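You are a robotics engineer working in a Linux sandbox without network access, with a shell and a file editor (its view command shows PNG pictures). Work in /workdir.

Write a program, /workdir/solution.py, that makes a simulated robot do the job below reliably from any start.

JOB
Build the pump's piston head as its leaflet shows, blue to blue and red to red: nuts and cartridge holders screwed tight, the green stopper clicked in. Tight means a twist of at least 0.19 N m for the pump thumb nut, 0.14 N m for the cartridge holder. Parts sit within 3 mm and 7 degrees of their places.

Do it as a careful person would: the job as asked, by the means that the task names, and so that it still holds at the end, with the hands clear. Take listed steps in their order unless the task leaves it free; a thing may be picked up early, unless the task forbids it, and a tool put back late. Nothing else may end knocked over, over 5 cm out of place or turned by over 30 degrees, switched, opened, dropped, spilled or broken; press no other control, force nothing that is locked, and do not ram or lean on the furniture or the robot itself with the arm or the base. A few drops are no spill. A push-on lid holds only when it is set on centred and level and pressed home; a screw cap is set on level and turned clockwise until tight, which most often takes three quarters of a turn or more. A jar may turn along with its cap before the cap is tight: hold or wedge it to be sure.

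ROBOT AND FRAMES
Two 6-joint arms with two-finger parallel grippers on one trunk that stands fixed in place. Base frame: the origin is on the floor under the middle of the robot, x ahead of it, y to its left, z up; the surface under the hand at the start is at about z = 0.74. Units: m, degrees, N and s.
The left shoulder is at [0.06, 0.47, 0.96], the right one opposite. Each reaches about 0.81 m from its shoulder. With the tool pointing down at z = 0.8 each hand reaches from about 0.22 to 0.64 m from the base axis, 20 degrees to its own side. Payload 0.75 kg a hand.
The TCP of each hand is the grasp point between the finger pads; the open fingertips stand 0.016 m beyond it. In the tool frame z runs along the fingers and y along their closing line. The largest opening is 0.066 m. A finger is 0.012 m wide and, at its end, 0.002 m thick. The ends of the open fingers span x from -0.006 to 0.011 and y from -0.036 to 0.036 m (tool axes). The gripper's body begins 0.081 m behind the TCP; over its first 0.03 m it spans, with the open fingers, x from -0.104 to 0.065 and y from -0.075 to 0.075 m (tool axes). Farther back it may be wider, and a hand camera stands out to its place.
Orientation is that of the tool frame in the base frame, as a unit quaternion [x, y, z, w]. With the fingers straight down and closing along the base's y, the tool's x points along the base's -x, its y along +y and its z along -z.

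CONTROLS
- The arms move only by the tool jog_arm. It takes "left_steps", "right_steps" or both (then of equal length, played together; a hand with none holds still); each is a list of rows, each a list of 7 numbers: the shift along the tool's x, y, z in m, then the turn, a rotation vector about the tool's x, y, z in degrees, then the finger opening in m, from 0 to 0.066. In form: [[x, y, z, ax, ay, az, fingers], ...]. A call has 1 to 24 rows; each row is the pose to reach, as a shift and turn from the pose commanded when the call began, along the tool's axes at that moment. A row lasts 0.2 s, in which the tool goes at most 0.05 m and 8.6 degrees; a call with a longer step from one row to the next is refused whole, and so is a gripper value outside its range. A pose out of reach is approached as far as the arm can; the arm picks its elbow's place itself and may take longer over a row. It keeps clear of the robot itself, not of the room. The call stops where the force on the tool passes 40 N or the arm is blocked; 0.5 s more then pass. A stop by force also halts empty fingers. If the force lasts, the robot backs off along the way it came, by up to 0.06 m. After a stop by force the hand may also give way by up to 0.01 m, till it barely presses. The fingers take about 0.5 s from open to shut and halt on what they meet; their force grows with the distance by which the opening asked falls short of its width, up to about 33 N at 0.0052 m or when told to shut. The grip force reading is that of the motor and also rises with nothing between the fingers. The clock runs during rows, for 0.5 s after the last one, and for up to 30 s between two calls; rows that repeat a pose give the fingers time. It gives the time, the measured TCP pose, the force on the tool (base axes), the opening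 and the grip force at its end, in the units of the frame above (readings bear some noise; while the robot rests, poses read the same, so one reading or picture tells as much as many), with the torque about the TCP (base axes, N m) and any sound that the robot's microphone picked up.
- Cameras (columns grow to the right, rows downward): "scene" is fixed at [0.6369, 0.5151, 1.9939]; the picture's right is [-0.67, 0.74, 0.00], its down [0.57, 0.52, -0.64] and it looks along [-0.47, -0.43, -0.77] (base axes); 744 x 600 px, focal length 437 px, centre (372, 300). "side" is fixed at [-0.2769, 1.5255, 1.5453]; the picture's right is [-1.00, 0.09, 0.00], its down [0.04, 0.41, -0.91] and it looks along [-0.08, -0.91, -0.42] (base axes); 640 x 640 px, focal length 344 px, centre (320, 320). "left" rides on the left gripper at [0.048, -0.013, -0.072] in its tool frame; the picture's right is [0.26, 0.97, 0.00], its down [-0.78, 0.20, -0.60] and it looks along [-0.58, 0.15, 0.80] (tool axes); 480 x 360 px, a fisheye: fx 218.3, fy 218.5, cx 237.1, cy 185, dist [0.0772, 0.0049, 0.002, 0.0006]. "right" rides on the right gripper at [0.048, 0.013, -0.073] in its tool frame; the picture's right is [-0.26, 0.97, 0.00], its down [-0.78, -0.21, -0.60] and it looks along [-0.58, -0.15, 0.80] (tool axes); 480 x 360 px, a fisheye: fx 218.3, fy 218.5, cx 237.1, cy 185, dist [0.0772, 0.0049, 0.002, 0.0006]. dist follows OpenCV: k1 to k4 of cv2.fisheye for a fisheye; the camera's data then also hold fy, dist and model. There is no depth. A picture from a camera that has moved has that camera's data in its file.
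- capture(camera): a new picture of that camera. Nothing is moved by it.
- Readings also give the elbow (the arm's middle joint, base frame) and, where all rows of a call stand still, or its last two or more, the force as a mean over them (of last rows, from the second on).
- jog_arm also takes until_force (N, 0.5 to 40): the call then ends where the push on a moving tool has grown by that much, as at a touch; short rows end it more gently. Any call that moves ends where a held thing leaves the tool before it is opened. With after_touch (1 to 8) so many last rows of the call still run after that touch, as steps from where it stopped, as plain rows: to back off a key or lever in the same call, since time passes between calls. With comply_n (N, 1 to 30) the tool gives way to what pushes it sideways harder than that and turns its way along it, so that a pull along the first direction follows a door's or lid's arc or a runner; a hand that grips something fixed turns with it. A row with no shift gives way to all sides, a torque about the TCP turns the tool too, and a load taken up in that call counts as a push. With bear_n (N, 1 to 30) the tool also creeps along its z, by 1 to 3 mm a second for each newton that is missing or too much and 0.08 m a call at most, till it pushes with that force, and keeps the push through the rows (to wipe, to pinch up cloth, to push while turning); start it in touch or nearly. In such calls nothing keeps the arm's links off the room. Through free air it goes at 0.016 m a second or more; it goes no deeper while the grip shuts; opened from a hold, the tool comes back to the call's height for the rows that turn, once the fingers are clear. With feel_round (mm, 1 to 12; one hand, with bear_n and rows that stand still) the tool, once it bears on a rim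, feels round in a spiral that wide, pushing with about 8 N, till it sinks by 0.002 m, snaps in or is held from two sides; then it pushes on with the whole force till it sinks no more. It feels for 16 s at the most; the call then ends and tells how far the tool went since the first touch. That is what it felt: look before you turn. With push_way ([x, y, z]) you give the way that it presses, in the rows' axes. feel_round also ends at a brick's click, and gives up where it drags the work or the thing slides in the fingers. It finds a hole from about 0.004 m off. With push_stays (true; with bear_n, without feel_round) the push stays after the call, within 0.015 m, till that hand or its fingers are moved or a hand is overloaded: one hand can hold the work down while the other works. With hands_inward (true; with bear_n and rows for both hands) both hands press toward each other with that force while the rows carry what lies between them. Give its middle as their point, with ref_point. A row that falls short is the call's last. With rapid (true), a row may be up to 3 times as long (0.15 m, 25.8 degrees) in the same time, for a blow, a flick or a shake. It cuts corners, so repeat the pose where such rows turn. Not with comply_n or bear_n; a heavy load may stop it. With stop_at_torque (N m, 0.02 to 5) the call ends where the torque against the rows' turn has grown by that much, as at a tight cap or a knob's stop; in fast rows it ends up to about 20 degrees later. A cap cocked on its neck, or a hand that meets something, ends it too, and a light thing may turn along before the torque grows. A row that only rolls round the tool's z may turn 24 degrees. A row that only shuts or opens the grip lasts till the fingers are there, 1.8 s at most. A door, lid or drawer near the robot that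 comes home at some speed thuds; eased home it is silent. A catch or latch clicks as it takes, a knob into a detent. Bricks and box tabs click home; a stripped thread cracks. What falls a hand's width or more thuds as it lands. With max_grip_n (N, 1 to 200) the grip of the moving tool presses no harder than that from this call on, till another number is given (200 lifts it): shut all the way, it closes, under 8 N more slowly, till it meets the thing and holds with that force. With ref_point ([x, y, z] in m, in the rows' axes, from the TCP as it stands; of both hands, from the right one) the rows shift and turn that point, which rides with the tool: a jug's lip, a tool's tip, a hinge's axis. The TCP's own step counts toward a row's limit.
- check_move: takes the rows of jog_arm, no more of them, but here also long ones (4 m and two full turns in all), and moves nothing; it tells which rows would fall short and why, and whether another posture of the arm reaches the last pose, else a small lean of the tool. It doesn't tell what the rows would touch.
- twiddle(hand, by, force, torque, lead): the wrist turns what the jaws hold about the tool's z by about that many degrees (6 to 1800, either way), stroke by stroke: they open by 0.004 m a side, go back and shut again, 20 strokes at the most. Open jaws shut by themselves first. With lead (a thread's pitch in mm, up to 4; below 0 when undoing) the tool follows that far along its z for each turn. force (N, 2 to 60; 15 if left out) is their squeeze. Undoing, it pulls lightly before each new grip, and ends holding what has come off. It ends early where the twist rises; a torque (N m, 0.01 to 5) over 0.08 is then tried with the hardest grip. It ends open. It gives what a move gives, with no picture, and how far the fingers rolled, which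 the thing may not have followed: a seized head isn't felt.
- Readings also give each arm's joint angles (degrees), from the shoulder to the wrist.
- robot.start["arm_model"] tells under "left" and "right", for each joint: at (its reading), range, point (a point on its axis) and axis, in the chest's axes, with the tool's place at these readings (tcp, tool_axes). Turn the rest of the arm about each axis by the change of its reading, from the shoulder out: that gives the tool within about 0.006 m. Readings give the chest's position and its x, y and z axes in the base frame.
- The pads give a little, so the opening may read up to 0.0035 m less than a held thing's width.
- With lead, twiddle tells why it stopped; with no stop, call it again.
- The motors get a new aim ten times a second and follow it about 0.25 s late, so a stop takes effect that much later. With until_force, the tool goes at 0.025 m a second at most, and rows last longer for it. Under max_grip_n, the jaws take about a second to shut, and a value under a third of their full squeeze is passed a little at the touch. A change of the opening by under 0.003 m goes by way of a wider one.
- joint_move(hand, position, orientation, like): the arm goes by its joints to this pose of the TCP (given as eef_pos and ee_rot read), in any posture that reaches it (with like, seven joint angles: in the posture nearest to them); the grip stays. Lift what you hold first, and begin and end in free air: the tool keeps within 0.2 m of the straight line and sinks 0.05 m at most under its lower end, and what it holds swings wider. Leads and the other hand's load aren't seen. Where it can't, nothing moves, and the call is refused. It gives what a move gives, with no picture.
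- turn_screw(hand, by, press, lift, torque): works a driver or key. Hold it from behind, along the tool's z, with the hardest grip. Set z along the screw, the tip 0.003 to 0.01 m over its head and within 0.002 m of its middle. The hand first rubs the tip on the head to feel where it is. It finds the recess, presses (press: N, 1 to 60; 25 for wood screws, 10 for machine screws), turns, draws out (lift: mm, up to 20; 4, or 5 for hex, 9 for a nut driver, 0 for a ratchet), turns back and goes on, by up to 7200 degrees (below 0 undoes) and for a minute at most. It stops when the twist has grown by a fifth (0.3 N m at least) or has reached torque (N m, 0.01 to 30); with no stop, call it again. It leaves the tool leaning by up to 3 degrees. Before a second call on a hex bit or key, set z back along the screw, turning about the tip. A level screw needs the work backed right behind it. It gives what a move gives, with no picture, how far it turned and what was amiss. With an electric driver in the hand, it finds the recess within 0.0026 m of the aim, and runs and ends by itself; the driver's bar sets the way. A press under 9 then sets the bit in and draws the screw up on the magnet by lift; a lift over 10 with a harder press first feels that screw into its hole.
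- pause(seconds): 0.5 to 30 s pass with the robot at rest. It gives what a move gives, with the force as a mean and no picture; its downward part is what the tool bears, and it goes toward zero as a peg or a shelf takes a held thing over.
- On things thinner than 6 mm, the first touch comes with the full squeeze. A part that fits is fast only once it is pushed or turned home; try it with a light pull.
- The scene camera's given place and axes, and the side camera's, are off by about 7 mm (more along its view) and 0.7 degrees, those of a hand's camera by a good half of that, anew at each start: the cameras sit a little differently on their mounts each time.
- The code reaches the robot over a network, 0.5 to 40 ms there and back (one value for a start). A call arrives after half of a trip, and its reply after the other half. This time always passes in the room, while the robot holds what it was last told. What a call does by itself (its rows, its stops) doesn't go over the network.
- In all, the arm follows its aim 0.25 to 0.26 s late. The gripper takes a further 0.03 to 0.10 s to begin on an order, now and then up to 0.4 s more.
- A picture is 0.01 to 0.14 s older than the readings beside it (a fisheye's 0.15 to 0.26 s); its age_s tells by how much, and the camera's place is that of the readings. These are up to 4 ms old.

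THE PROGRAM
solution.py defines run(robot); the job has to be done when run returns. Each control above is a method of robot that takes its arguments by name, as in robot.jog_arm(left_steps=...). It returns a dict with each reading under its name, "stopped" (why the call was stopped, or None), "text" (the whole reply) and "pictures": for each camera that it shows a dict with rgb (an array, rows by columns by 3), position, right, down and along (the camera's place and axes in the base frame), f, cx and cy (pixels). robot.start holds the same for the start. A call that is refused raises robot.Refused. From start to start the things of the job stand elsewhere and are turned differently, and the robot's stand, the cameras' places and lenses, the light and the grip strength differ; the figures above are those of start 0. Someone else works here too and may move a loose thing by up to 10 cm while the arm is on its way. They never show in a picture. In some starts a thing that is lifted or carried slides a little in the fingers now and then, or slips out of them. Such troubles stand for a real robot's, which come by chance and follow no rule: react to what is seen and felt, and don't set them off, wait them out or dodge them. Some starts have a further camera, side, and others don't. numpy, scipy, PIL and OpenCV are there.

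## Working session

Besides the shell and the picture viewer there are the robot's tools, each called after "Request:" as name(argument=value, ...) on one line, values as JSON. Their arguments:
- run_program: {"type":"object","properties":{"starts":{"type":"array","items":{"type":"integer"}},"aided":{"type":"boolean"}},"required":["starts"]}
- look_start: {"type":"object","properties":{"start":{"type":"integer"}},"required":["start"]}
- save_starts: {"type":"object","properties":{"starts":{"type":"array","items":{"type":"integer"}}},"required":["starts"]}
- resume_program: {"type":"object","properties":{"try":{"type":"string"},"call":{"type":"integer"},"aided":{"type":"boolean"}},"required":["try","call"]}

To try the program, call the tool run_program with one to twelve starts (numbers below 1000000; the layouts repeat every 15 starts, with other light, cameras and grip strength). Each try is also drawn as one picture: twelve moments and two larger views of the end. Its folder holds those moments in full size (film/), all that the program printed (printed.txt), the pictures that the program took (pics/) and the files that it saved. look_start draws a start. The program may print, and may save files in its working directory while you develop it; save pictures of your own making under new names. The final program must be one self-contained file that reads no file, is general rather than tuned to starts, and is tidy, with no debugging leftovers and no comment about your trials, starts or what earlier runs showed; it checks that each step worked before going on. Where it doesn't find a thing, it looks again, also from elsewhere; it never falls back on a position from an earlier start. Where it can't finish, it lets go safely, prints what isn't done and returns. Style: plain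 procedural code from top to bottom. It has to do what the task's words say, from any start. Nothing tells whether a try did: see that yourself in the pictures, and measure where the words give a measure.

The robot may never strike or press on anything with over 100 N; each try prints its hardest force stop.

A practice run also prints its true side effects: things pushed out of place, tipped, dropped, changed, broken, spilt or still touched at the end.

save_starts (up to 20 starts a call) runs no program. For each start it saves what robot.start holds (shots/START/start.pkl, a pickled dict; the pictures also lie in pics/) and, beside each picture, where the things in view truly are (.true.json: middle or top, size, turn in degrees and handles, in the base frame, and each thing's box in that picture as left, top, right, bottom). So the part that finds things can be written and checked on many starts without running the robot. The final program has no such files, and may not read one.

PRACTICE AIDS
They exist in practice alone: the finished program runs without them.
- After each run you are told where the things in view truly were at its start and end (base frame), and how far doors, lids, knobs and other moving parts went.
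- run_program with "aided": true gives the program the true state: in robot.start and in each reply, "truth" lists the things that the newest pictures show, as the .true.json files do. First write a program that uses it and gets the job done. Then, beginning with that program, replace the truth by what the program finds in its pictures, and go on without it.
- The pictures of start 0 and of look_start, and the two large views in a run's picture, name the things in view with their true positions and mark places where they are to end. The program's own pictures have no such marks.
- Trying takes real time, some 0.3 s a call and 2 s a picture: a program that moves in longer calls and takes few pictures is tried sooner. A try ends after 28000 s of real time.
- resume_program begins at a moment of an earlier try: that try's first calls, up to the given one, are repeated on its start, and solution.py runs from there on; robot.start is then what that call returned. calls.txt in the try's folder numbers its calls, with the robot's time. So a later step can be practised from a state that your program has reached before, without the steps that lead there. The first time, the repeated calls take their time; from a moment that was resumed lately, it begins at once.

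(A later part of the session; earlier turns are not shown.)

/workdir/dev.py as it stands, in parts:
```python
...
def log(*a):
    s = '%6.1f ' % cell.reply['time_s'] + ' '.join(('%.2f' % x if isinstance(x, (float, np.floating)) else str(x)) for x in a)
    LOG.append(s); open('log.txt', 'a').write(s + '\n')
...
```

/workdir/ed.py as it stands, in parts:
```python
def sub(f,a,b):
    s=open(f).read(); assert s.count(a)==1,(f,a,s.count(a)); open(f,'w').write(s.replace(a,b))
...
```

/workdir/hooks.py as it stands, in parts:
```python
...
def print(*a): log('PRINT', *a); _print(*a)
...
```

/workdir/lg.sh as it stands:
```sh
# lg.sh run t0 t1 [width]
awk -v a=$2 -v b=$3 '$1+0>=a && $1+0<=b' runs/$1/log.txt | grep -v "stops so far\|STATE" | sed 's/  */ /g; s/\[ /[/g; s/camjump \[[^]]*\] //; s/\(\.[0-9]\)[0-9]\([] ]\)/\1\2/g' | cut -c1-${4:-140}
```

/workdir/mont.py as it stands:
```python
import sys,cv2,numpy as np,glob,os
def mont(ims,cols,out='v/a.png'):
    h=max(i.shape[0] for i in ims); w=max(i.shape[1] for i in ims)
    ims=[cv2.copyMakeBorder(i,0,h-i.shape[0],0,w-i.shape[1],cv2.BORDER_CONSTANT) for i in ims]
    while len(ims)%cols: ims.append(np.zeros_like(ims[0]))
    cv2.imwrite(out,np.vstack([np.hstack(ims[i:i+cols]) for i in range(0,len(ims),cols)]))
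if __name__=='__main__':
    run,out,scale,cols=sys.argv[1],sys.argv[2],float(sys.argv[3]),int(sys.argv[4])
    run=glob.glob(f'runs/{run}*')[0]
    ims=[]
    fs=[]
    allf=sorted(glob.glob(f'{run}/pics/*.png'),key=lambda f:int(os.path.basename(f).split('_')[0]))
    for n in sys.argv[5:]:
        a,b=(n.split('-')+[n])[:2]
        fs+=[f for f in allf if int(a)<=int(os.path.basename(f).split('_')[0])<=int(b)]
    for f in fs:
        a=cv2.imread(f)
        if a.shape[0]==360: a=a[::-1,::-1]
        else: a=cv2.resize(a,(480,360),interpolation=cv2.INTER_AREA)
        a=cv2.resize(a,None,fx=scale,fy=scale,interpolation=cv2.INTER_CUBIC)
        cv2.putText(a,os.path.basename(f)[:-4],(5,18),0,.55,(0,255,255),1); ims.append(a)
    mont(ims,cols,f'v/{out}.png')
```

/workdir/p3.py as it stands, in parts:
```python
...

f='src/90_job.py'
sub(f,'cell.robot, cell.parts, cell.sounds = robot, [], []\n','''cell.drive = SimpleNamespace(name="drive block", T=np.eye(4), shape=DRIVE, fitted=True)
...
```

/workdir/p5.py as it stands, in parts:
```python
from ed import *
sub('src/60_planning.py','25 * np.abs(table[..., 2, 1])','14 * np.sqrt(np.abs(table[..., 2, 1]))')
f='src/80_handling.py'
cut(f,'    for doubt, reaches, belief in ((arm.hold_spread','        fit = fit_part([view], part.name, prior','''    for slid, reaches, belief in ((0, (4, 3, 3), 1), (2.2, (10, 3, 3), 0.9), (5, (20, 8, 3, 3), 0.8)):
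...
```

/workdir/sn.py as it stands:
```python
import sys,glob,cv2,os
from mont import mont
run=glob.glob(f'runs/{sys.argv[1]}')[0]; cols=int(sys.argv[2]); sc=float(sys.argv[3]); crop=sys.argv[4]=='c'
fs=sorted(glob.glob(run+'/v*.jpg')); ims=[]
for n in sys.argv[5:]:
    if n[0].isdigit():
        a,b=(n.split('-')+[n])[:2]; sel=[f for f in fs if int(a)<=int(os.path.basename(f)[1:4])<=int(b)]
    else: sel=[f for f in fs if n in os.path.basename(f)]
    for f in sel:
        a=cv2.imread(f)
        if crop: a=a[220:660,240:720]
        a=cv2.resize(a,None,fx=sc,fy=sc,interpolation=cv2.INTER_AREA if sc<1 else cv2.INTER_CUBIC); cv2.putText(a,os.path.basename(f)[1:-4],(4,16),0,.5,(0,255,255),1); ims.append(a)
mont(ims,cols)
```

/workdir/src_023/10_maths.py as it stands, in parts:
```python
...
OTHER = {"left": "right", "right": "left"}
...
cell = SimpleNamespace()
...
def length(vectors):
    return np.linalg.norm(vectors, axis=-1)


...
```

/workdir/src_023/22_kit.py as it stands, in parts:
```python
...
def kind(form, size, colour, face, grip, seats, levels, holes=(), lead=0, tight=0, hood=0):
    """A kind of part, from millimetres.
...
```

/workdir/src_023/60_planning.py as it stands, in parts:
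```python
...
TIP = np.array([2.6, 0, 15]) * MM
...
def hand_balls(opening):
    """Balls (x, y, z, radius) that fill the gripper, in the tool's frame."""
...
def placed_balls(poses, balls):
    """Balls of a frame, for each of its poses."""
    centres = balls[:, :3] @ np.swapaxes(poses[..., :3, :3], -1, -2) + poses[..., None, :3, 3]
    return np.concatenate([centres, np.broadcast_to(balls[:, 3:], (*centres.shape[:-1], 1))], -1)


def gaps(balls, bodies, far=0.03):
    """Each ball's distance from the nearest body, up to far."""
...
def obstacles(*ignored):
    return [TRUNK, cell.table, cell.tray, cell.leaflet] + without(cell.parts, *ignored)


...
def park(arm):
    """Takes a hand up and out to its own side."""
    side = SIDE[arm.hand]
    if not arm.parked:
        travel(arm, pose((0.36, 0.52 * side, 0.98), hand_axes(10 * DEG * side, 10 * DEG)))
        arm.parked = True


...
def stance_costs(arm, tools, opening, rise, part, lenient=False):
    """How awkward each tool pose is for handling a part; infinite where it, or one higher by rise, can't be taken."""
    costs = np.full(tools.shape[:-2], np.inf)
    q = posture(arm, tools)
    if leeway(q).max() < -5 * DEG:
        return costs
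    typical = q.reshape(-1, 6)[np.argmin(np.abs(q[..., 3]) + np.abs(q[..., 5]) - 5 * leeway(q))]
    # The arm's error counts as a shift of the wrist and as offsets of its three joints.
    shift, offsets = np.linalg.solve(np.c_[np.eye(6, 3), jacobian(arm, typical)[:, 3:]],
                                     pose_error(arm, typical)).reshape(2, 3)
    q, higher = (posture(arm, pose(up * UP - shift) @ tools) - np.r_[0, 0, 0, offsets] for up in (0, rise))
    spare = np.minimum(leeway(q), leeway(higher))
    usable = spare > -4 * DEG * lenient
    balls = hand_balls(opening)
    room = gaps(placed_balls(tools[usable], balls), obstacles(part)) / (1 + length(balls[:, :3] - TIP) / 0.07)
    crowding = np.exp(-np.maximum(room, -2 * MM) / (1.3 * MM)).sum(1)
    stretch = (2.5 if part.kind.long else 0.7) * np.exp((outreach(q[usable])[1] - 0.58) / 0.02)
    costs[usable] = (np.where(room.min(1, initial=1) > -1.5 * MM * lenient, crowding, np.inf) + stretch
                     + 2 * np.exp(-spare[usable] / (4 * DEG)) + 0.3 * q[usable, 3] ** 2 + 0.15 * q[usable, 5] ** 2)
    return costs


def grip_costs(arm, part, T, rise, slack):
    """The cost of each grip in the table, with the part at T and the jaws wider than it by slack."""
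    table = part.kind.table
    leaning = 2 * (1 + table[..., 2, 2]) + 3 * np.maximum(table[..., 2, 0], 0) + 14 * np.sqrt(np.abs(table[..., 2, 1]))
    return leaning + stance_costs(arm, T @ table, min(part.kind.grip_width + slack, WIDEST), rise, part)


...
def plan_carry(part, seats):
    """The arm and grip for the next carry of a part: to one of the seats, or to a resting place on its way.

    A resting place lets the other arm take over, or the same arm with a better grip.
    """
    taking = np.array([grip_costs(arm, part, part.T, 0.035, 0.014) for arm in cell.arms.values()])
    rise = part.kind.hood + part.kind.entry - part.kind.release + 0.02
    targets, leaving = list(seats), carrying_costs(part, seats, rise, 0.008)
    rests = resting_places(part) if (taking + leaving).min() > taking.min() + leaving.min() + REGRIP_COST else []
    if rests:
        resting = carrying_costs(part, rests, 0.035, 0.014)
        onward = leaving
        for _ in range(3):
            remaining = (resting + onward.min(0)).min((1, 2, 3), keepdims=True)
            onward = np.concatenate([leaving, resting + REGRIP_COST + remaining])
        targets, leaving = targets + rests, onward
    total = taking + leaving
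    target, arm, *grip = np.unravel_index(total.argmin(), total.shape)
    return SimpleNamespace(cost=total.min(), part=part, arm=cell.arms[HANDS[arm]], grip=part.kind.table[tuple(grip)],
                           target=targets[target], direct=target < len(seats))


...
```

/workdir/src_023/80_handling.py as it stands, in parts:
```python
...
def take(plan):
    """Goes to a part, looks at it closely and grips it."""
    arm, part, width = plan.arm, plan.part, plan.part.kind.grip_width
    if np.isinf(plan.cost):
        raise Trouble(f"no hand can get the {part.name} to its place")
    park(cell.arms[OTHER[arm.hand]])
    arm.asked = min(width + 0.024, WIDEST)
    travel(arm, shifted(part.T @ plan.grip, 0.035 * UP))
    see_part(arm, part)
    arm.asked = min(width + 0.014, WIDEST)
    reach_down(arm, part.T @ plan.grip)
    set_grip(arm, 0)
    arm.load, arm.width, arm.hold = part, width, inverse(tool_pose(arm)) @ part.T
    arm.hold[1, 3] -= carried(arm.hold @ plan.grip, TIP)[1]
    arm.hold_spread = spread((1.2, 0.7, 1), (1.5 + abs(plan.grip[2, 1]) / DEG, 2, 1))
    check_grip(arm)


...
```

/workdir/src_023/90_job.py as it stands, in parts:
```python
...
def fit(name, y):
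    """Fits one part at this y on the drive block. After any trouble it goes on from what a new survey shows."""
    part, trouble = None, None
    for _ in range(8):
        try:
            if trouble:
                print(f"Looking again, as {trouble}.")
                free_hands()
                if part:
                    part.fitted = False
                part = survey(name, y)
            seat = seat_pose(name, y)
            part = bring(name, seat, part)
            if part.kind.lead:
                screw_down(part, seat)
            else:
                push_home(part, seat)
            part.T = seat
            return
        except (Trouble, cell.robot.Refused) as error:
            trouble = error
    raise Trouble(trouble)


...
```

View /workdir/v/a.png

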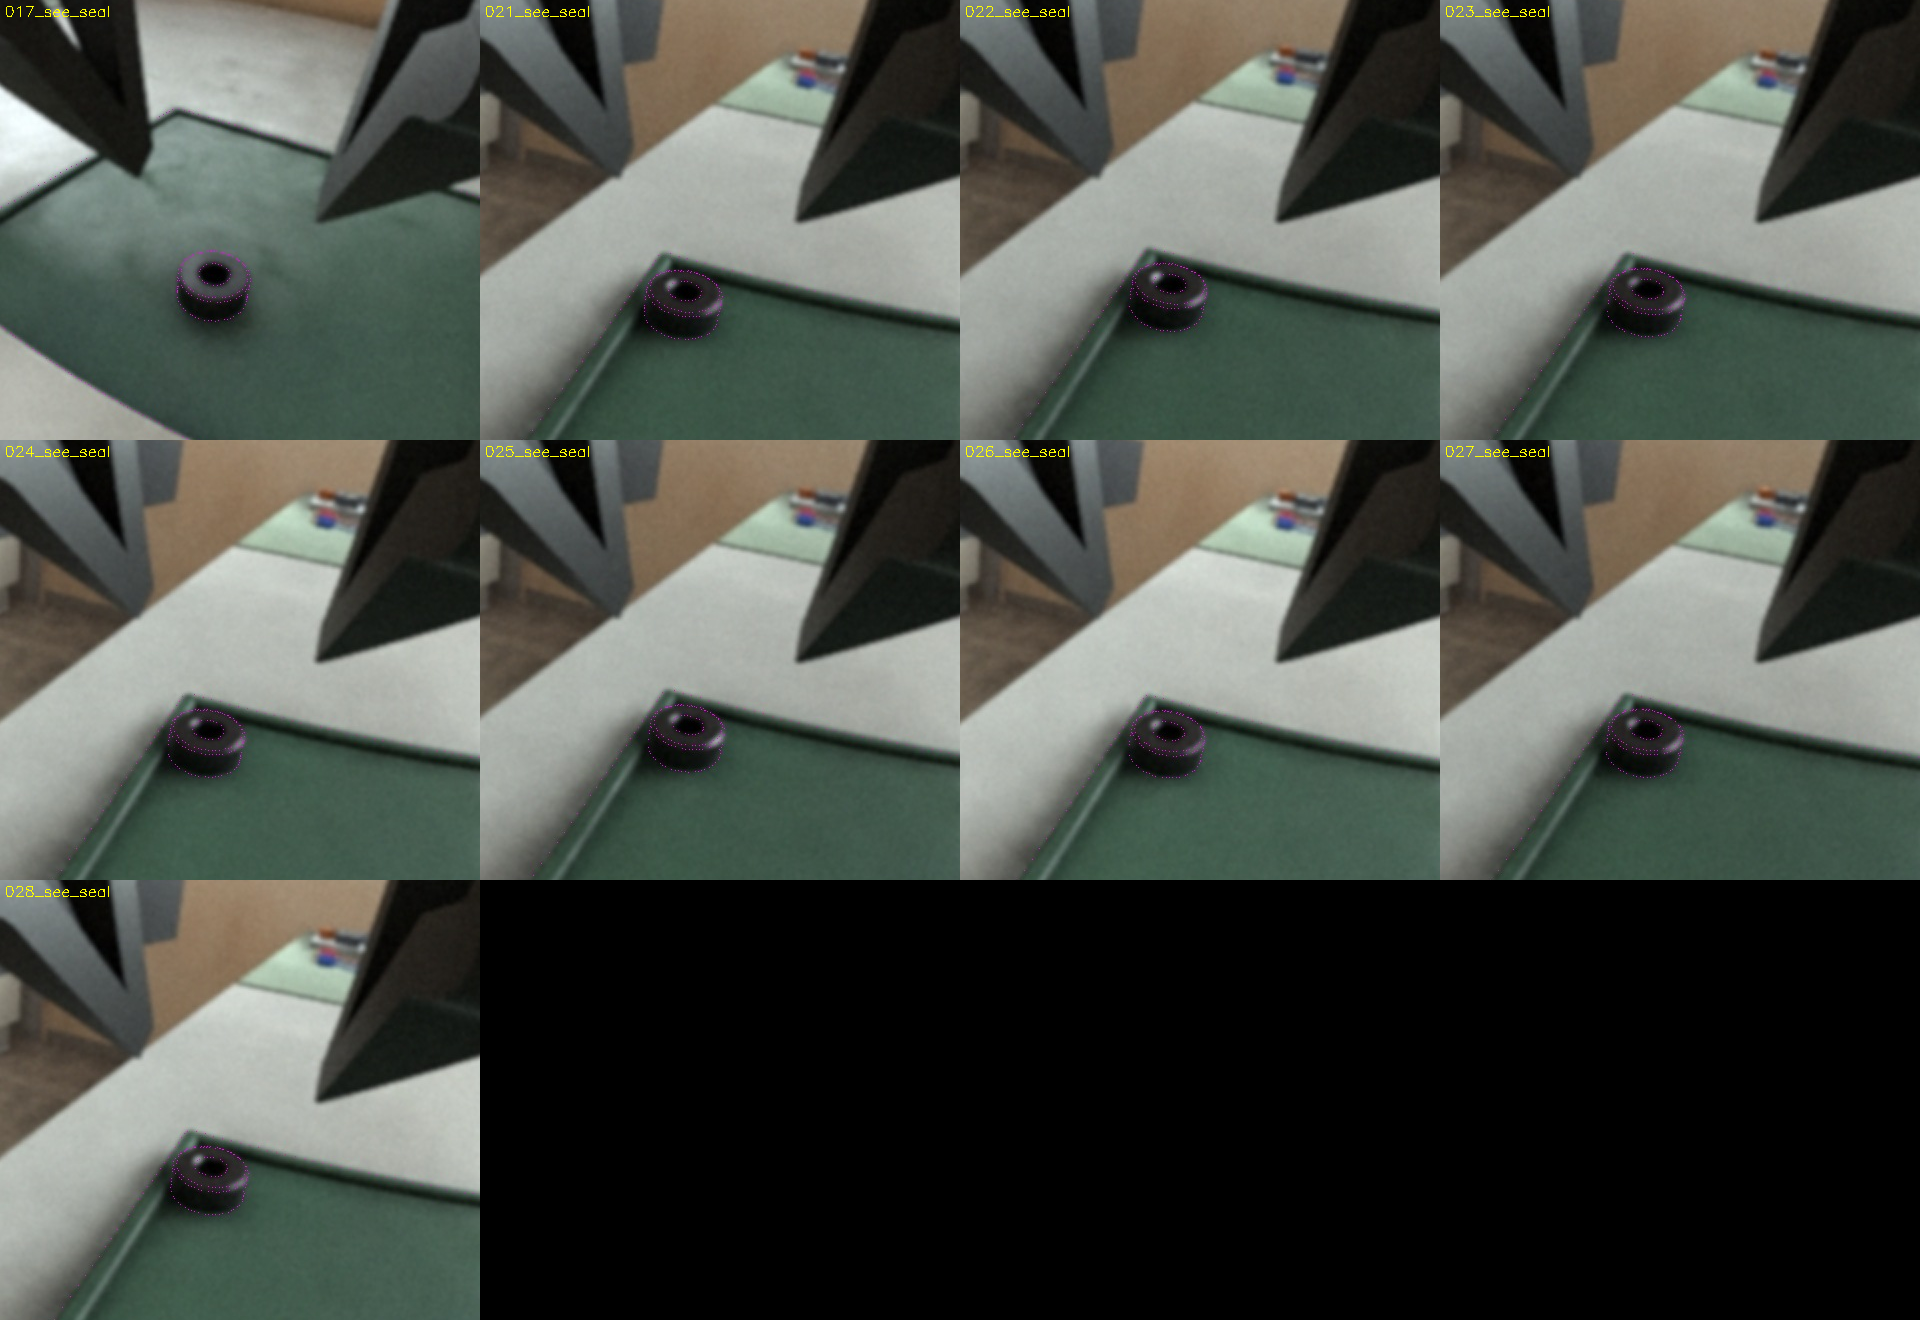

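```bash
cd /workdir; python3 - <<'E'
from ed import *
sub('src/60_planning.py','''    room = gaps(placed_balls(tools[usable], balls), obstacles(part)) / (1 + length(balls[:, :3] - TIP) / 0.07)
''','''    room = np.minimum(gaps(placed_balls(tools[usable], balls), obstacles(part)),
                      gaps(placed_balls(tools[usable], hand_balls(part.kind.grip_width)), [cell.tray]))
    room /= 1 + length(balls[:, :3] - TIP) / 0.07
''')
sub('src/60_planning.py','''    A resting place lets the other arm take over, or the same arm with a better grip.
    """
    taking = np.array([grip_costs(arm, part, part.T, 0.035, 0.014) for arm in cell.arms.values()])
''','''    A resting place lets the other arm take over, or the same arm with a better grip.
    Grips like one that has already been tried are shunned.
    """
    taking = np.array([grip_costs(arm, part, part.T, 0.035, 0.014) for arm in cell.arms.values()])
    for tried in cell.tried:
        taking += 3 * np.exp(-(((part.T @ part.kind.table - tried) / (1, 0.6, 1, 0.03)) ** 2).sum((-1, -2)))
''')
sub('src/80_handling.py','''    park(cell.arms[OTHER[arm.hand]])
''','''    cell.tried.append(part.T @ plan.grip)
    park(cell.arms[OTHER[arm.hand]])
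''')
sub('src/90_job.py','''    part, trouble = None, None
''','''    part, trouble, cell.tried = None, None, []
''')
E
bash w1.sh 023; for r in runs/023*; do echo -n "${r: -2} "; grep "STROKES\|regrip\|stroke " $r/log.txt | sed 's/\[/ /g; s/\]/ /g' | awk '/STROKES/{if(n)printf "(%.1f %.1f %.1f|%.1f %.1f)%d ",a/n,b/n,c/n,d/m,e/m,m; printf "%s%d ",substr($3,1,1),$4; n=m=a=b=c=d=e=f=0} /regrip/{n++;a+=$3;b+=$4;c+=$5} /stroke quick/{m++;d+=$9;e+=$10;f+=$11} /stroke slow/{printf "%s%s@%d ",substr($5,1,1),$4,$13} END{if(n&&m)printf "(%.1f %.1f %.1f|%.1f %.1f)%d",a/n,b/n,c/n,d/m,e/m,m}' | cut -c1-300; echo; done | grep -v "^$"; cat t5.py
```

```text
023_start75: ppi:4 ppi:4 gbu:3 gbu:3 wse:3 wse:3 who:9 pse:3 pse:3 phe:8 tnu:2 tnu:2 ica:5 oca:4 cho:7 cho:6 sst:3 
023_start76: ppi:6 ppi:4 gbu:3 gbu:3 wse:4 wse:3 who:8 pse:3 pse:2 phe:6 tnu:1 tnu:2 ica:3 oca:4 cho:6 cho:33(-1/4) cho:2 sst:2 
023_start77: ppi:4 ppi:4 gbu:3 gbu:3 wse:3 wse:3 who:11 pse:3 pse:2 phe:10 tnu:2 tnu:2 ica:3 oca:14 cho:1 cho:1 sst:3 
023_start78: ppi:4 ppi:4 gbu:2 gbu:3 wse:2 wse:3 who:14 pse:2 pse:3 phe:5 tnu:1 tnu:1 ica:4 oca:3 cho:1 cho:8 sst:2 
023_start80: ppi:4 ppi:7 gbu:3 gbu:2 wse:3 wse:3 who:11 pse:5(9/11) pse:3 phe:14 tnu:2 tnu:3 ica:6 oca:3 cho:1 cho:33(-0/4) cho:2 sst:3 
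023_start81: ppi:4 ppi:16 gbu:3 gbu:4 wse:3 wse:3 who:13 pse:3 pse:2 phe:12(45/47) tnu:2 tnu:2 ica:4 oca:3 cho:10 cho:1 sst:3 
023_start83: ppi:5 ppi:5 gbu:3 gbu:3 wse:3 wse:4 who:10 pse:3 pse:3 phe:8 tnu:1 tnu:2 ica:4 oca:3 cho:6 cho:15 sst:5 
023_start84: ppi:4 ppi:4 gbu:3 gbu:3 wse:9(14/16) 
023_start85: ppi:7(20/21) ppi:3 gbu:4 gbu:3 wse:59(3/16) wse:3 wse:4 who:28 pse:30 pse:2 phe:7 tnu:2 tnu:2 ica:8(16/18) oca:4 cho:11 cho:1 sst:3 
023_start86: ppi:4 ppi:4 gbu:3 gbu:4 wse:3 wse:3 who:8 pse:2 pse:2 phe:7 tnu:2 tnu:8 ica:3 oca:7(16/18) cho:7 cho:2 sst:2 
023_start88: ppi:4 ppi:4 gbu:3 gbu:3 wse:2 wse:2 who:10(76/78) pse:2 pse:2 phe:8 tnu:1 tnu:2 ica:3 oca:3 cho:6 cho:6 sst:2 
023_start89: ppi:15 ppi:4 gbu:4 gbu:4 wse:3 wse:2 who:8 pse:3 pse:3 phe:6 tnu:1 tnu:1 ica:3 oca:46(14/18) cho:1 cho:2 sst:3 
75 l20 T0.29@31 (-0.4 -0.7 -0.2|0.1 0.1)17 r25 T0.29@6 (0.0 1.1 4.2|2.2 -0.6)17 l45 T0.24@7 (0.0 -0.4 1.1|0.4 -0.2)9 r35 T0.24@44 (-0.4 1.6 0.2|1.7 -0.6)10
76 l25 T0.29@45 (0.3 -0.3 0.3|0.2 -0.4)17 r30 T0.29@17 (-0.7 1.2 -0.9|1.1 -0.3)17 l35 T0.24@17 (0.1 -0.4 0.8|0.6 -0.7)10 r30 T0.24@32 (-1.1 1.2 -1.5|1.9 -0.8)10
77 l20 T0.29@13 (-0.1 0.3 -1.2|0.0 -0.3)15 l45 T0.29@10 (1.9 -0.2 0.4|0.4 -2.2)23 l30 T0.24@9 (1.4 0.1 0.9|0.7 -1.6)9 l35 T0.24@1 (1.2 -0.4 1.0|0.9 -1.8)11
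78 l25 T0.29@5 (1.9 1.5 2.5|-0.4 -2.9)17 r45 T0.29@19 (-0.8 2.7 -1.8|2.5 -0.5)25 l40 T0.24@2 (1.4 0.3 1.8|-0.8 -2.2)9 l35 T0.24@1 (2.2 -0.2 2.8|0.5 -2.5)14
80 l40 T0.29@4 (2.3 1.3 1.4|-0.1 -3.8)20 r45 T0.29@20 (-1.0 1.6 -1.7|0.9 -0.5)19 l45 T0.24@8 (2.1 0.9 1.1|0.0 -3.2)11 r40 T0.24@5 (-0.5 2.4 -1.8|2.3 -0.1)13
81 r50 T0.29@15 (0.6 3.0 1.9|2.2 -0.1)28 r30 T0.29@13 (-0.5 1.0 0.6|0.4 0.5)19 r40 T0.24@9 (0.6 2.1 1.7|1.7 -0.1)13 r35 T0.24@6 (0.4 1.3 1.1|1.6 -0.1)11
83 l25 T0.29@25 (1.5 0.9 1.1|0.1 -1.4)17 r30 T0.29@19 (0.7 0.7 3.5|0.8 0.4)17 l40 T0.24@1 (3.8 1.3 3.7|-0.9 -3.3)9 r30 T0.24@9 (-0.0 2.6 5.2|3.5 -0.3)10
84 
85 l40 T0.29@24 (1.8 0.4 0.2|0.2 -2.4)21 r45 T0.29@24 (-0.9 1.6 -2.8|0.7 -0.8)19 l45 T0.24@1 (1.7 0.1 0.5|0.7 -2.1)12 r40 F0.24@54 T0.20@28 (-0.1 1.1 0.1|2.4 0.1)12
86 l0 T0.29@12 (-0.1 -0.6 2.2|0.4 -0.9)8 l35 T0.29@20 (0.6 -0.3 -0.9|-0.7 -1.7)17 l0 T0.24@2 (0.1 -0.2 -0.0|0.4 -0.7)4 l25 T0.24@9 (0.9 0.4 0.4|-0.6 -1.7)8
88 l40 T0.29@38 (3.4 0.3 1.1|0.2 -3.1)25 r25 T0.29@30 (-0.9 0.8 0.2|0.4 -0.3)17 r45 T0.24@16 (0.5 1.7 -0.1|1.7 -0.0)11 r40 T0.24@27 (-0.4 1.9 -0.1|1.9 -0.9)10
89 l25 T0.29@31 (-0.2 -0.5 0.5|-0.0 -0.1)17 r45 T0.29@11 (2.6 0.9 2.6|2.1 0.0)27 l40 T0.24@8 (1.2 0.8 1.1|0.8 0.4)9 l35 T0.24@11 (2.2 0.4 1.6|1.0 -0.7)14
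from off import *
for k in KINDS.values(): k.table=grip_table(k)
for n in map(int,sys.argv[1:]):
    fresh(); T=cell.tray.T=pose((*np.array(BASES[n])/1000,.746)); cell.table=SimpleNamespace(T=T,shape=TABLE); cell.drive=body('drive block',T,True); cell.parts=truth(n)+[cell.drive]; t0=time.time()
    cell.leaflet=SimpleNamespace(T=T@pose((.14,.03,0),rot_y(28*DEG)),shape=LEAFLET); out=[]
    for name,k in KINDS.items():
        for y in k.seats:
            seat=T@pose((0,y,k.seat_z)); seats=[seat, seat @ pose(axes=rot_z(np.pi))] if name == "wash housing" else [seat]; s=name.split()[-1][:4]+':'
            for i in range(4):
                pl=[plan_carry(p,[shifted(x,k.release*UP) for x in seats]) for p in cell.parts if p.name==name and not p.fitted]
                if not pl: break
                p=min(pl,key=lambda x:x.cost); s+='%s%.0f/%.0f%s '%(p.arm.hand[0].upper(),np.arctan2(-p.grip[2,0],-p.grip[2,2])/DEG,p.cost,'@%.0f,%.0f'%(p.grip[2,1]/DEG,outreach(posture(p.arm,p.part.T@p.grip))[1]/MM) if k.long else '')
                p.part.T=p.target
                if p.direct: p.part.T=seat; p.part.fitted=True; break
            if k.lead and pl: z=plan_strokes(p.part,seat); s+='[%s%.0f %.0f..%.0f]'%(z.arm.hand[0].upper(),z.lean/DEG,*z.azimuths[[0,-1]]/DEG)
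            if k.long or (pl and p.cost>8): out.append(s)
            elif k.lead: out.append(s[s.find('['):])
    print(n,'%.0fs'%(time.time()-t0),''.join(out))
```

```bash
cd /workdir; for n in 76 80; do t=$(grep "FIT cartridge h" runs/023_start$n/log.txt | tail -1 | awk '{print $1}'); bash lg.sh 023_start$n $t $(python3 -c "print($t+75)") 150 | sed 's/cam .* moved/moved/; s/ w 2.*//' | grep -v "SEATED\|see \|stroke\|regrip" | awk '/press/{if(p){next};p=1;print;next}{p=0;print}' | head -48 | cut -c1-110; echo; done
```

```text
 895.9 FIT cartridge holder -0.03
 895.9 TAKE cartridge holder right cost 1.1 direct True from [-98.8 -236.6 -0.4 -0.0 -0. ] lean 25 cant 0 q [4
 905.2 glide [-1.8 1.1 -0.3 0.1 0. 0.3 ] F [1.3 1.2 3.1] w 39.6
 906.2 steer [-0.6 0.5 -0.2 0.2 -0.4 -0.0] F [2.4 1. 3.9] w 39.6
 907.5 gripped 33 N [-0.3 0.5 -0.3 0.1 -0.6 0.3] F [-0.4 1.4 8.5]
 912.3 hold v70 moved [-0.0 0.2 0.1 0.6 -0.5 -0.0] at [-4.5 -24.6 149.7 0.2 -0.5]
 913.8 glide [-1.9 0.3 -1.9 -0.0 0.1 0.3] F [-4.4 -2.8 0. ]
 913.8 hold v71 moved [-0.1 -0.0 0.0 0.0 0.0 0.0] at [-2.3 -24.2 139.9 0.1 -0.0]
 914.8 steer [-0.6 -0.5 -0.9 -0.2 -0.1 0.0] F [0.1 0.5 2.3]
 916.2 glide [-3.1 -0.2 -3.3 -0.2 0.5 0.1] F [1.7 1.9 1.4]
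 916.2 hold v72 moved [-0.0 0.0 0.0 0.1 0.0 0.0] at [-3.2 -25. 124.5 0.6 0.0]
 917.2 press [-0.5 -23.4 123.0 -0.1 -0.2] F [-4.5 -2.5 4.6]
 920.3 glide [-3.7 0.3 -4.1 -0.3 0.4 0.1 ] F [-9.5 -9.2 -2.7]
 920.3 hold v73 moved [-0.1 -0.1 0.0 -0.2 0.3 0.0] at [-4.0 -25.1 123.9 0.7 0.6]
 921.3 press [-0.5 -23.8 123.1 -0.2 0.4 ] F [-1.2 -0.4 6.8]
 923.5 glide [-2.5 1.3 -4.3 0.0 0.3 0.0] F [12.5 11.7 -2. ]
 923.5 hold v74 moved [-0.2 -0.1 0.0 -0.2 0.3 0.0] at [-3.9 -24.5 123.7 0.6 0.2 ]
 924.6 press [-1.6 -24.5 123.2 -0.2 0.3] F [1.3 0.8 8.7]
 926.7 glide [-4.3 -0.0 -4.4 -0.2 0.4 0.0] F [-10. -8.4 -2.4]
 926.7 hold v75 moved [0. 0. 0. 0.0 -0.0 -0.0] at [-3.4 -24.4 123.6 0.4 0.2]
 927.8 press [0.0 -23.1 123.1 -0.6 0.0] F [3.5 4. 13.1]
 929.8 glide [-2.8 -0.1 -3.5 -0.1 0.5 -0.1] F [2. 3. -5.2]
 929.8 hold v76 moved [-0.6 -0.4 0.0 -0.9 1.2 0.0] at [-4.7 -25.0 124.6 1.8 1.1]
 930.9 press [-2.3 -24.1 123.4 1.0 0.9] F [-5.7 -5.7 6.7]
 933.9 glide [-2.8 0.8 -4.3 -0.1 0.4 0.4] F [12.3 12.1 -0.6]
 933.9 hold v77 moved [-0.2 -0.2 -0.0 -0.4 0.4 -0. ] at [-3.0 -25.5 123.8 0.8 0.6]
 935.0 press [-0.0 -25.6 123.5 0.0 0.4] F [-2. -3. 5.6]
 937.0 glide [-0.9 -0.1 -4.0 -0.2 0.3 -0.0] F [10.8 11.2 -2.1]
 937.0 hold v78 moved [-0. 0.0 -0.0 0.1 0.0 0.0] at [-3.3 -26.4 124.5 0.4 0.1]
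 938.1 press [-1.4 -25.4 123.3 -0.2 0.0] F [-3.9 -3.6 6. ]
 941.1 glide [-3.5 -0.1 -4.5 -0.4 0.6 0.0] F [-10.5 -9.6 -2.2]
 941.1 hold v79 moved [-0.0 0. 0.0 0.0 -0.0 -0. ] at [-1.6 -23.8 123.5 0.5 0.3]
 942.2 press [1.6 -21.9 123.1 -0.5 0.1] F [0.8 0.3 11.4]
 943.1 WORKED cartridge holder calls 33 reached -1.2 of 3.7 q [45. 42. 60. 0. 52. 0.]
 944.5 hold v80 moved [-1.1 -1.0 0.0 -2.6 2.8 0. ] at [-2.7 -24.6 151.5 2.5 3.1]
 945.8 hold v81 moved [0.0 0.0 -0.0 0.0 -0.0 -0.0] at [-4.6 -24.7 151.4 0.5 0.3]
 947.2 glide [-3.3 0.6 -3.1 -0.1 0.5 0.0] F [0.6 1.9 3. ]
 947.2 hold v82 moved [-0.1 -0.0 -0.0 -0.0 0.1 0.0] at [-3.7 -24.3 138.8 0.6 0.1]
 948.7 glide [-1.7 0.4 -2.5 -0.3 0.2 0.1] F [1.3 1.2 2.7]
 948.7 hold v83 moved [0.0 0.0 -0.1 -0.1 0.0 -0.0] at [-1.7 -24.4 125.3 0.2 0.4]
 949.8 steer [-0.8 -0.2 -1.8 -0.7 0.1 0.0] F [-1.9 -1.8 0.7]
 950.7 press [-0.1 -24.5 120.7 -0.1 0.6 ] F [-0.4 -1.6 5.7]
 951.7 WORKED cartridge holder calls 2 reached 3.0 of 3.7 q [45. 39. 67. 0. 44. 0.]
 955.3 STROKES right 30.0 [100. -10.]
 969.6 glide [-1.9 -1.1 -5.3 -0.4 0.2 0.1 ] F [1.5 2.6 3.1] w 42.0

1060.7 FIT cartridge holder -0.03
1060.7 TAKE cartridge holder right cost 1.6 direct True from [-164.9 -102.4 -0.0 0.0 0.0] lean 30 cant 0 q [39
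1070.8 glide [-1.9 -0.8 -0.2 -0.1 0.3 0.0] F [0.7 0.7 3.4] w 39.6
1071.7 steer [-0.3 0.6 0.2 0.3 -0.2 0.2] F [0.7 -0.1 2.9] w 39.6
1073.0 gripped 33 N [0.1 0.4 -0.0 0.0 -0.3 -0.1] F [-1.6 -1.7 6.7]
1077.4 hold v74 moved [-0.5 -0.4 0.2 0.2 -0.8 -0.1] at [-3.7 -27.7 149.6 -0.3 0.4]
1078.8 glide [-3.1 0.8 -4.2 -0.0 0.4 -0.2] F [-11.3 -9.1 -1.8]
1078.8 hold v75 moved [-0. -0.0 0.0 -0.0 -0.0 -0.0] at [-3.1 -23.9 137.7 0.3 0.0]
1080.2 glide [-3.3 0.8 -4.5 0.0 0.5 0.2] F [2.7 2.8 3.3]
1080.2 hold v76 moved [0. 0.0 -0.1 -0.0 0.1 0.0] at [-3.3 -24.0 123.1 0.7 0.0]
1081.2 press [-0.0 -23.0 122.5 -0.4 -0.1] F [7.2 5.8 12.8]
1083.2 glide [-3.0 0.9 -4.4 0.1 0.5 -0.0] F [-8.8 -8.4 -1. ]
1083.2 hold v77 moved [-0.3 -0.4 0.1 -0.7 0.6 -0.0] at [-3.3 -24.2 123.1 1.2 0.6]
1084.3 press [-0.3 -23.3 122.5 0.0 0.6] F [-0.7 -1. 8.6]
1086.3 glide [-2.6 0.6 -3.9 -0. 0.4 0.1] F [10.1 9.9 -2.1]
1086.3 hold v78 moved [-0.1 -0.1 0.0 -0.1 0.2 0.0] at [-3.7 -25.1 123.3 0.6 0.1 ]
1087.3 press [-1.3 -24.5 122.5 -0.1 -0.1] F [-3.7 -2.5 8.1]
1090.3 glide [-3.6 -0.2 -4.5 -0.2 0.6 0.2] F [-12.7 -10.9 -2.1]
1090.3 hold v79 moved [0.0 -0.0 -0.0 -0.0 -0.0 -0.0] at [-2.5 -24.4 122.9 0.6 0.2]
1091.3 press [-0.0 -23.9 122.6 -0.1 0.2] F [-4.1 -3. 3.7]
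1093.3 glide [-2.9 -1.4 -3.8 -0.0 0.6 0.1] F [15. 13.3 -1. ]
1093.3 hold v80 moved [-0.0 -0. 0.0 -0.0 0.0 -0.0] at [-4.3 -25.7 123.6 0.7 0.1]
1094.3 press [-0.8 -24.3 122.6 -0.1 -0.4] F [3.6 1.9 11.6]
1097.3 glide [-2.3 0.6 -4.6 -0.1 0.6 0.0] F [-13.3 -10.6 -1.3]
1097.3 hold v81 moved [0.0 -0.0 -0.0 -0.0 0.0 0.0] at [-2.7 -25.7 122.9 0.7 0.1]
1098.3 press [0.3 -24.9 122.3 -0.1 0.0] F [3.2 3. 11.2]
1100.3 glide [-2.1 -1.2 -3.1 0.1 0.6 -0.3] F [16.3 13.1 -1.7]
1100.3 hold v82 moved [0.0 0.0 -0.0 0. 0.0 0.0] at [-4.2 -27.5 123.7 0.6 -0.0]
1101.3 press [-1.1 -25.9 122.5 -0.3 -0.3] F [4.6 3.1 9.5]
1104.3 glide [-2.2 -0.9 -4.8 -0.5 0.2 -0.0] F [-12.6 -11.7 -2.7]
1104.3 hold v83 moved [0.0 0.0 0.0 0.0 -0.1 -0.0] at [-0.2 -24.7 122.7 0.1 0.4]
1105.3 press [1.6 -23.6 122.3 -0.5 0.4] F [-5.3 -6. 6.2]
1106.2 WORKED cartridge holder calls 33 reached -0.2 of 3.7 q [41. 48. 48. 2. 52. -2.]
1107.5 hold v84 moved [0.0 0.0 0. 0.0 -0. 0.0] at [0.0 -24.9 153.9 -0.1 0.9]
1108.8 hold v85 moved [0.0 0.0 -0.0 -0.0 0.1 0.0] at [-0.7 -26.8 152.7 0.2 0.3 ]
1110.2 glide [-1.6 -1.7 -5.4 -0.8 0.5 0.1] F [-1.1 -1.7 1. ]
1110.2 hold v86 moved [-0.1 -0.0 0.0 0.0 0.0 0.0] at [-1.5 -27.0 136.8 0.5 0.7 ]
1111.6 glide [-0.8 -1.3 -4.9 -0.2 0.3 -0.1] F [4.4 2.9 5.2]
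1111.6 hold v87 moved [-0.1 -0.0 0.1 0.0 -0.1 -0. ] at [-1.2 -26.4 123. 0.3 0.1]
1112.6 press [-0.3 -25.0 122.7 0.0 -0.2] F [-7. -8. 4.8]
1113.5 WORKED cartridge holder calls 2 reached 4.1 of 3.7 q [42. 48. 50. -1. 51. 5.]
1116.7 STROKES right 40.0 [90. 0.]
1129.6 glide [-2.8 0.2 -1.7 0.0 0.5 0.0] F [1.4 1.9 3.2] w 41.8
1130.5 steer [-0.6 0.6 0.2 0.1 -0.2 0.0] F [0.5 1.5 3.1] w 41.8
```

```bash
cd /workdir; cat > f6.py <<'E'
import glob,re,numpy as np,collections,sys
D=collections.defaultdict(list)
for f in sum((glob.glob(f'runs/{r}*/log.txt') for r in sys.argv[1:]),[]):
    name=None;stage=None
    for l in open(f):
        m=re.search(r'TAKE (.*) (left|right)',l)
        if m: name,hand=m.groups(); stage='open'
        if 'gripped' in l: stage='first'
        if 'press' in l: stage='peck'
        if 'STROKES' in l: stage='screw'; hand=l.split()[2]
        if ' glide' in l and name:
            v=np.array(re.search(r'\[(.*?)\]',l).group(1).split(),float)[:3]
            D[(name,stage)].append(v)
            if stage=='first': stage='second'
for k,v in D.items():
    v=np.array(v)
    if len(v)>5: print(k,len(v),np.median(v,0).round(1)[[0,2]],v.std(0).round(1)[[0,2]])
E
python3 f6.py 022 023 | sort -t, -k2,2 -s
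```

```text
('stopper', 'first') 20 [0.3 0.3] [0.8 1.5]
('outlet cartridge', 'first') 21 [-0.2  0. ] [0.9 2.4]
('inlet cartridge', 'first') 22 [-0.3 -0.1] [0.7 1.8]
('wash housing', 'first') 29 [0.9 1.4] [0.9 1.7]
('pump head', 'first') 34 [ 0.2 -0.2] [1.1 2. ]
('cartridge holder', 'first') 42 [-0.8 -1.9] [1.2 3.9]
('thumb nut', 'first') 43 [-0.3 -0.5] [0.9 1.9]
('piston seal', 'first') 45 [ 0.3 -0.7] [0.9 1.7]
('wash seal', 'first') 50 [ 0.2 -0.6] [0.9 1.6]
('guide bush', 'first') 50 [-0.1 -1. ] [1.  1.7]
('piston', 'first') 52 [-0.3 -1.2] [0.9 1.4]
('stopper', 'open') 21 [-0.1  0.1] [1.7 3.2]
('outlet cartridge', 'open') 21 [-0.3 -0.2] [1.  1.3]
('inlet cartridge', 'open') 22 [-0.2  0. ] [1.3 1.2]
('wash housing', 'open') 30 [ 0.6 -0. ] [1.2 1.2]
('pump head', 'open') 34 [ 0.1 -0.3] [1.4 1.5]
('thumb nut', 'open') 44 [ 0.2 -0.4] [1.3 1.2]
('cartridge holder', 'open') 47 [-0.4 -0.5] [1.2 1.4]
('piston seal', 'open') 54 [ 0.6 -0. ] [1.2 1.1]
('piston', 'open') 54 [-0.2 -0.2] [0.8 0.9]
('guide bush', 'open') 54 [0.2 0. ] [0.9 1. ]
('wash seal', 'open') 64 [ 0.6 -0.1] [1.2 0.9]
('pump head', 'peck') 10 [ 0.5 -2.4] [1.8 3.1]
('wash housing', 'peck') 13 [ 0.4 -1.3] [1.1 1.2]
('wash seal', 'peck') 14 [ 0.2 -0.5] [0.8 1.8]
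('outlet cartridge', 'peck') 15 [-0.2 -3.6] [0.8 1.1]
('cartridge holder', 'peck') 57 [-0.8 -3.4] [1.4 1.9]
('cartridge holder', 'screw') 68 [ 0. -0.] [1.2 1.5]
('thumb nut', 'screw') 96 [-0.3 -0.6] [1.  1.7]
('cartridge holder', 'second') 22 [-0.8 -2.8] [1.1 1.6]
```

```bash
cd /workdir; cat > pk.sh <<'E'
# pk.sh run "FIT pattern" head|tail seconds lines
t=$(grep "FIT $2" runs/$1/log.txt | $3 -1 | awk '{print $1}'); bash lg.sh $1 $t $(python3 -c "print($t+$4)") 170 | sed 's/cam .* moved/moved/; s/ w [0-9].*//; s/ F \[.* \([^ ]*\) *\]/ F \1/' | grep -v "stroke\|regrip" | awk '/press/{if(p){next};p=1;print;next}{p=0;print}' | head -$5 | cut -c1-120
E
bash pk.sh 023_start89 "outlet" head 90 26; bash pk.sh 023_start89 "outlet" head 90 200 | grep -A3 WORKED | head -3; bash pk.sh 023_start85 "wash seal" head 90 30
```

```text
 879.8 SEATED inlet cartridge v63 cam 0.79/586 fits 0.63/0.5 0.58/0.4 0.41/0.2 [-0.0 0.0 -0.1 0.0 -1.0 0. ]
 879.8 FIT outlet cartridge -0.03
 879.8 TAKE outlet cartridge right cost 4.8 direct True from [50.5 -331.7 -0.0 -0.0 0.0] lean 45 cant 0 q [5. 50. 79. 60
 887.9 see v64 moved [0.9 -0.9 0.0 -0.0 0.1 0.0]
 889.5 glide [1.8 -0.1 0.7 -0.4 -0.2 -0.0] F 3.7
 890.5 steer [0.3 -0.7 -1.3 -0.7 0.1 0.1] F 2.5
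 891.8 gripped 24 N [0.0 -0.6 -1.5 -0.7 0.1 0.1] F 3.2
 896.6 hold v65 moved [-0.7 -0.4 0.3 0.6 0.7 0.3] at [-3.2 -25.8 140.0 0.7 -0.6]
 898.3 glide [-1.3 -1.4 -4.7 -0.6 0.3 0.0] F 2.4
 898.3 hold v66 moved [-0.2 -0.2 0.0 -0.1 0.3 0.1] at [-2.0 -27.0 123.2 0.7 0.7]
 899.4 press [-1.2 -25.8 113.9 0.8 0.7] F 1.9
 900.5 sink 9 [-0.7 -26. 108.0 0.7 0.6] F 5.3
 901.6 sink 7 [-0.4 -25.7 107.9 0.6 0.6 ] F 10.3
 902.6 press [0.0 -24.5 107.7 0.6 0.1] F 8.9
 904.7 glide [-0.8 -0.3 -4.4 -0.4 -0.3 0.1] F -4.8
 904.7 hold v67 moved [-0.0 -0.2 0.1 -0.8 -0.7 -0.8] at [-1. -25.7 108.2 -0.9 1.2]
 905.9 sink 7 [-0.1 -25.2 108.1 -1.3 0.5] F 12.4
 906.8 press [-0.1 -25.1 108.0 -1.6 0.6] F 8.7
 908.8 glide [-0.3 -0.0 -2.5 0.0 0.3 0.1 ] F -2.2
 908.8 hold v68 moved [0.2 -0.3 0.0 0.3 -0.2 -0.0] at [-1.2 -26.6 110.4 -0.1 -0.2]
 910.0 sink 10 [-0.2 -26.2 107.8 -0.3 -0.6] F 10.8
 911.2 sink 7 [-0.0 -25.8 107.8 -0.2 -1.0] F 11.9
 912.2 press [-0.3 -25.8 108.0 0.3 -1.3] F 6.9
 914.2 glide [-1.1 -1.6 -5.0 -0.8 0.3 -0.1] F -0.1
 914.2 hold v69 moved [-0.0 0.0 0. 0.3 0.2 0.2] at [-0.8 -26.3 107.9 0.6 0.4 ]
 915.4 sink 7 [-0.5 -26.0 107.6 0.6 0.1] F 
 939.1 WORKED outlet cartridge calls 46 reached 14.2 of 18.0 q [41. 57. 41. 18. 48. -29.]
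 943.2 SEATED outlet cartridge v74 cam 0.80/416 fits 0.73/0.5 0.46/0.3 0.42/0.4 0.38/0.3 [0.0 0.0 -0.4 -0.1 0.9 0. ]
 943.2 FIT cartridge holder 0.03
 224.6 SEATED guide bush v17 cam 0.82/416 fits 0.74/0.7 0.74/0.7 0.22/0.2 0.31/0.2 0.29/0.2 0.29/0.2 0.16/0.1 0.21/0.1 0
 224.6 FIT wash seal 0.03
 224.6 TAKE wash seal left cost 5.2 direct True from [-35.0 175.8 0.1 0.0 0.0] lean 30 cant 0 q [-39. 41. 93. 42. 28. -7
 229.0 see v18 moved [0.1 0.3 0.0 -0.0 -0.1 -0.0]
 230.8 glide [0.3 -0.6 0.7 -0.1 -0.0 -0.0] F 3.8
 232.2 gripped 20 N [0.3 -1.4 2.2 -0.2 -0.1 -0.1] F 3.9
 238.0 hold v19 moved [0.9 -1.8 1.6 -0.9 -4.2 1.5 ] at [1.6 24.3 118.2 -4.5 0.7]
 239.5 hold v20 moved [0.0 0.0 -0.0 0.6 -0.2 0.2 ] at [-0.4 25.8 114.4 -0.2 -1.1]
 241.2 glide [-0.9 2.4 -4.7 0.6 0.6 -0.1] F 1.3
 241.2 hold v21 moved [0.1 -0.0 -0.0 0.0 -0.4 0.1] at [-0.9 27.5 97.2 0.1 -0.7]
 242.2 press [0.7 24.8 94.7 -0.2 -0.0] F 5.2
 247.2 glide [-0.5 -0.1 -1.2 0.0 0.1 -0.0] F -2.2
 247.2 hold v22 moved [0.0 -0.0 -0.0 -0.5 -0.1 -0.0] at [-0.2 24.8 95.2 -0.0 0.4 ]
 248.2 press [-0.0 25.2 92.8 -0.1 0.2] F 2.5
 252.4 glide [0.4 -0.7 1.0 -0.2 -0.2 -0.1] F -3.4
 252.4 hold v23 moved [0.0 -0.1 -0.0 -0.9 -0.0 -0.1] at [-0.1 25.0 97.4 -0.2 1.2]
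 253.5 steer [-0.0 1.1 0.6 -0.6 0.0 -0.0] F 1.1
 254.4 steer [0.2 -1.0 -0.5 -1.1 -0.0 -0.1] F 3.3
 255.4 press [-0.4 25.1 93.4 -0.1 1.0] F 2.8
 258.4 glide [-0.0 0.7 -0.7 0.2 -0. -0.1 ] F -0.8
 258.4 hold v24 moved [0.0 -0.0 -0.0 0.0 0.1 -0.0] at [1.1 24.6 97.2 0.0 -0.3]
 259.5 steer [0.3 -0.0 -4.4 0.3 0.3 -0.0] F 1.5
 260.5 press [0.4 23.6 89.0 0.7 -0.3] F 1.7
 261.6 sink 8 [1.9 21.8 86.2 0.2 0.0] F 8.5
 262.7 sink 9 [3.3 20.9 84.8 -0.2 0.3] F 10.9
 263.9 sink 8 [3.9 20.4 84.3 -0.7 0.7] F 16.7
 264.8 press [3.5 20.8 84.4 -0.7 0.4] F 6.7
 267.1 glide [1.3 -1.1 0.6 -0.0 -0.5 -0.3] F -2.1
 267.1 hold v25 moved [-0.2 0.3 -0.0 2.4 2.0 -0.4] at [1.8 25.2 89.8 1.5 -2.4]
 268.2 steer [1.1 -0.3 2.9 2.6 1.7 -0.4] F 3.5
```

```bash
cd /workdir; bash pk.sh 023_start85 "wash seal" head 175 200 | sed -n '31,75p' | grep -v "glide\|steer"; python3 sn.py 023_start85 5 .8 c 19 21 23 25-31
```

```text
 271.3 sink 8 [3.0 23.4 87.8 1.3 -1.9] F 7.6
 272.4 sink 9 [3.5 22.4 86.5 0.9 -1.8] F 8.9
 273.6 sink 9 [4.0 20.7 85.6 0.1 -1.3] F 14.4
 274.7 sink 9 [4.4 20.5 85.0 -0.1 -1.3] F 15.2
 275.7 press [3.7 21.2 85.1 -0.0 -1.9] F 7.2
 278.0 hold v26 moved [-0.1 0.3 0.1 1.1 1.1 -0.2] at [0.2 22.6 92.1 0.5 -1.2]
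 282.0 press [0.1 23.6 91.8 0.4 -2.3 ] F 6.7
 285.0 hold v27 moved [-0.1 0.1 0.0 0.5 0.3 -0.0] at [-1.5 26.6 98.7 0.3 -0.6]
 289.1 press [-0.2 26.6 97.7 -0.1 -0.5] F 3.6
 291.1 hold v28 moved [-0.0 0.1 0.0 0.0 0.0 0.0] at [1.3 23.2 101.1 0.2 -0.2]
 292.2 press [1.4 22.5 93.4 0.2 -0.1 ] F 3.6
 295.2 WORKED wash seal calls 59 reached 3.2 of 16.0 q [-35. 53. 48. -24. 53. 30.]
 296.5 hold v29 moved [-0.0 0.0 0.0 0.1 0.0 -0.0] at [2.6 22.8 115.9 0. -1.0]
 300.4 hold v30 moved [-0.1 0.0 0.0 -0.0 -0.5 0.0] at [-2.4 22.7 114.4 -0.0 0.1]
 302.1 hold v31 moved [-0.0 0.0 0.0 0.1 0.0 0.0] at [-0.6 25.3 100.0 0.1 -0.2]
 304.1 press [-0.5 25.7 89.8 0.3 -0.4] F 1.3
 305.3 sink 8 [-0.6 26.0 81.6 0.3 -0.6] F 3.2
 306.2 sink 5 [-0.8 26.3 77.0 0.2 -0.6] F 3.5
 306.2 WORKED wash seal calls 3 reached 18.9 of 16.0 q [-46. 57. 44. 19. 59. -59.]
 309.5 SEATED wash seal v32 cam 0.78/365 fits 0.52/0.4 0.51/0.4 0.25/0.2 0.22/0.1 0.50/0.2 [-0.0 -0.5 0.0 0.3 0.4 0. ]
 309.5 FIT wash seal -0.03
 309.5 TAKE wash seal left cost 5.7 direct True from [-158.1 248.5 0.0 0.0 0.0] lean 40 cant 0 q [-17. 44. 93. -35. 72. 
 316.3 see v33 moved [0.2 0.2 -0.2 -0. 0.0 0. ]
 321.2 gripped 20 N [0.7 0.7 0.4 0.3 0.6 0.2] F 3.1
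 328.9 hold v34 moved [-0.0 -0.4 0.2 -0.4 -0.4 -0. ] at [-0.8 -25.5 115.8 -0.6 0.5]
 330.6 hold v35 moved [-0.0 0.0 0.0 0.0 0.0 -0.0] at [0.1 -24.2 99.6 0.2 -0.0]
 332.7 press [-0.8 -24.6 92.6 0.4 0.0] F 1.4
```

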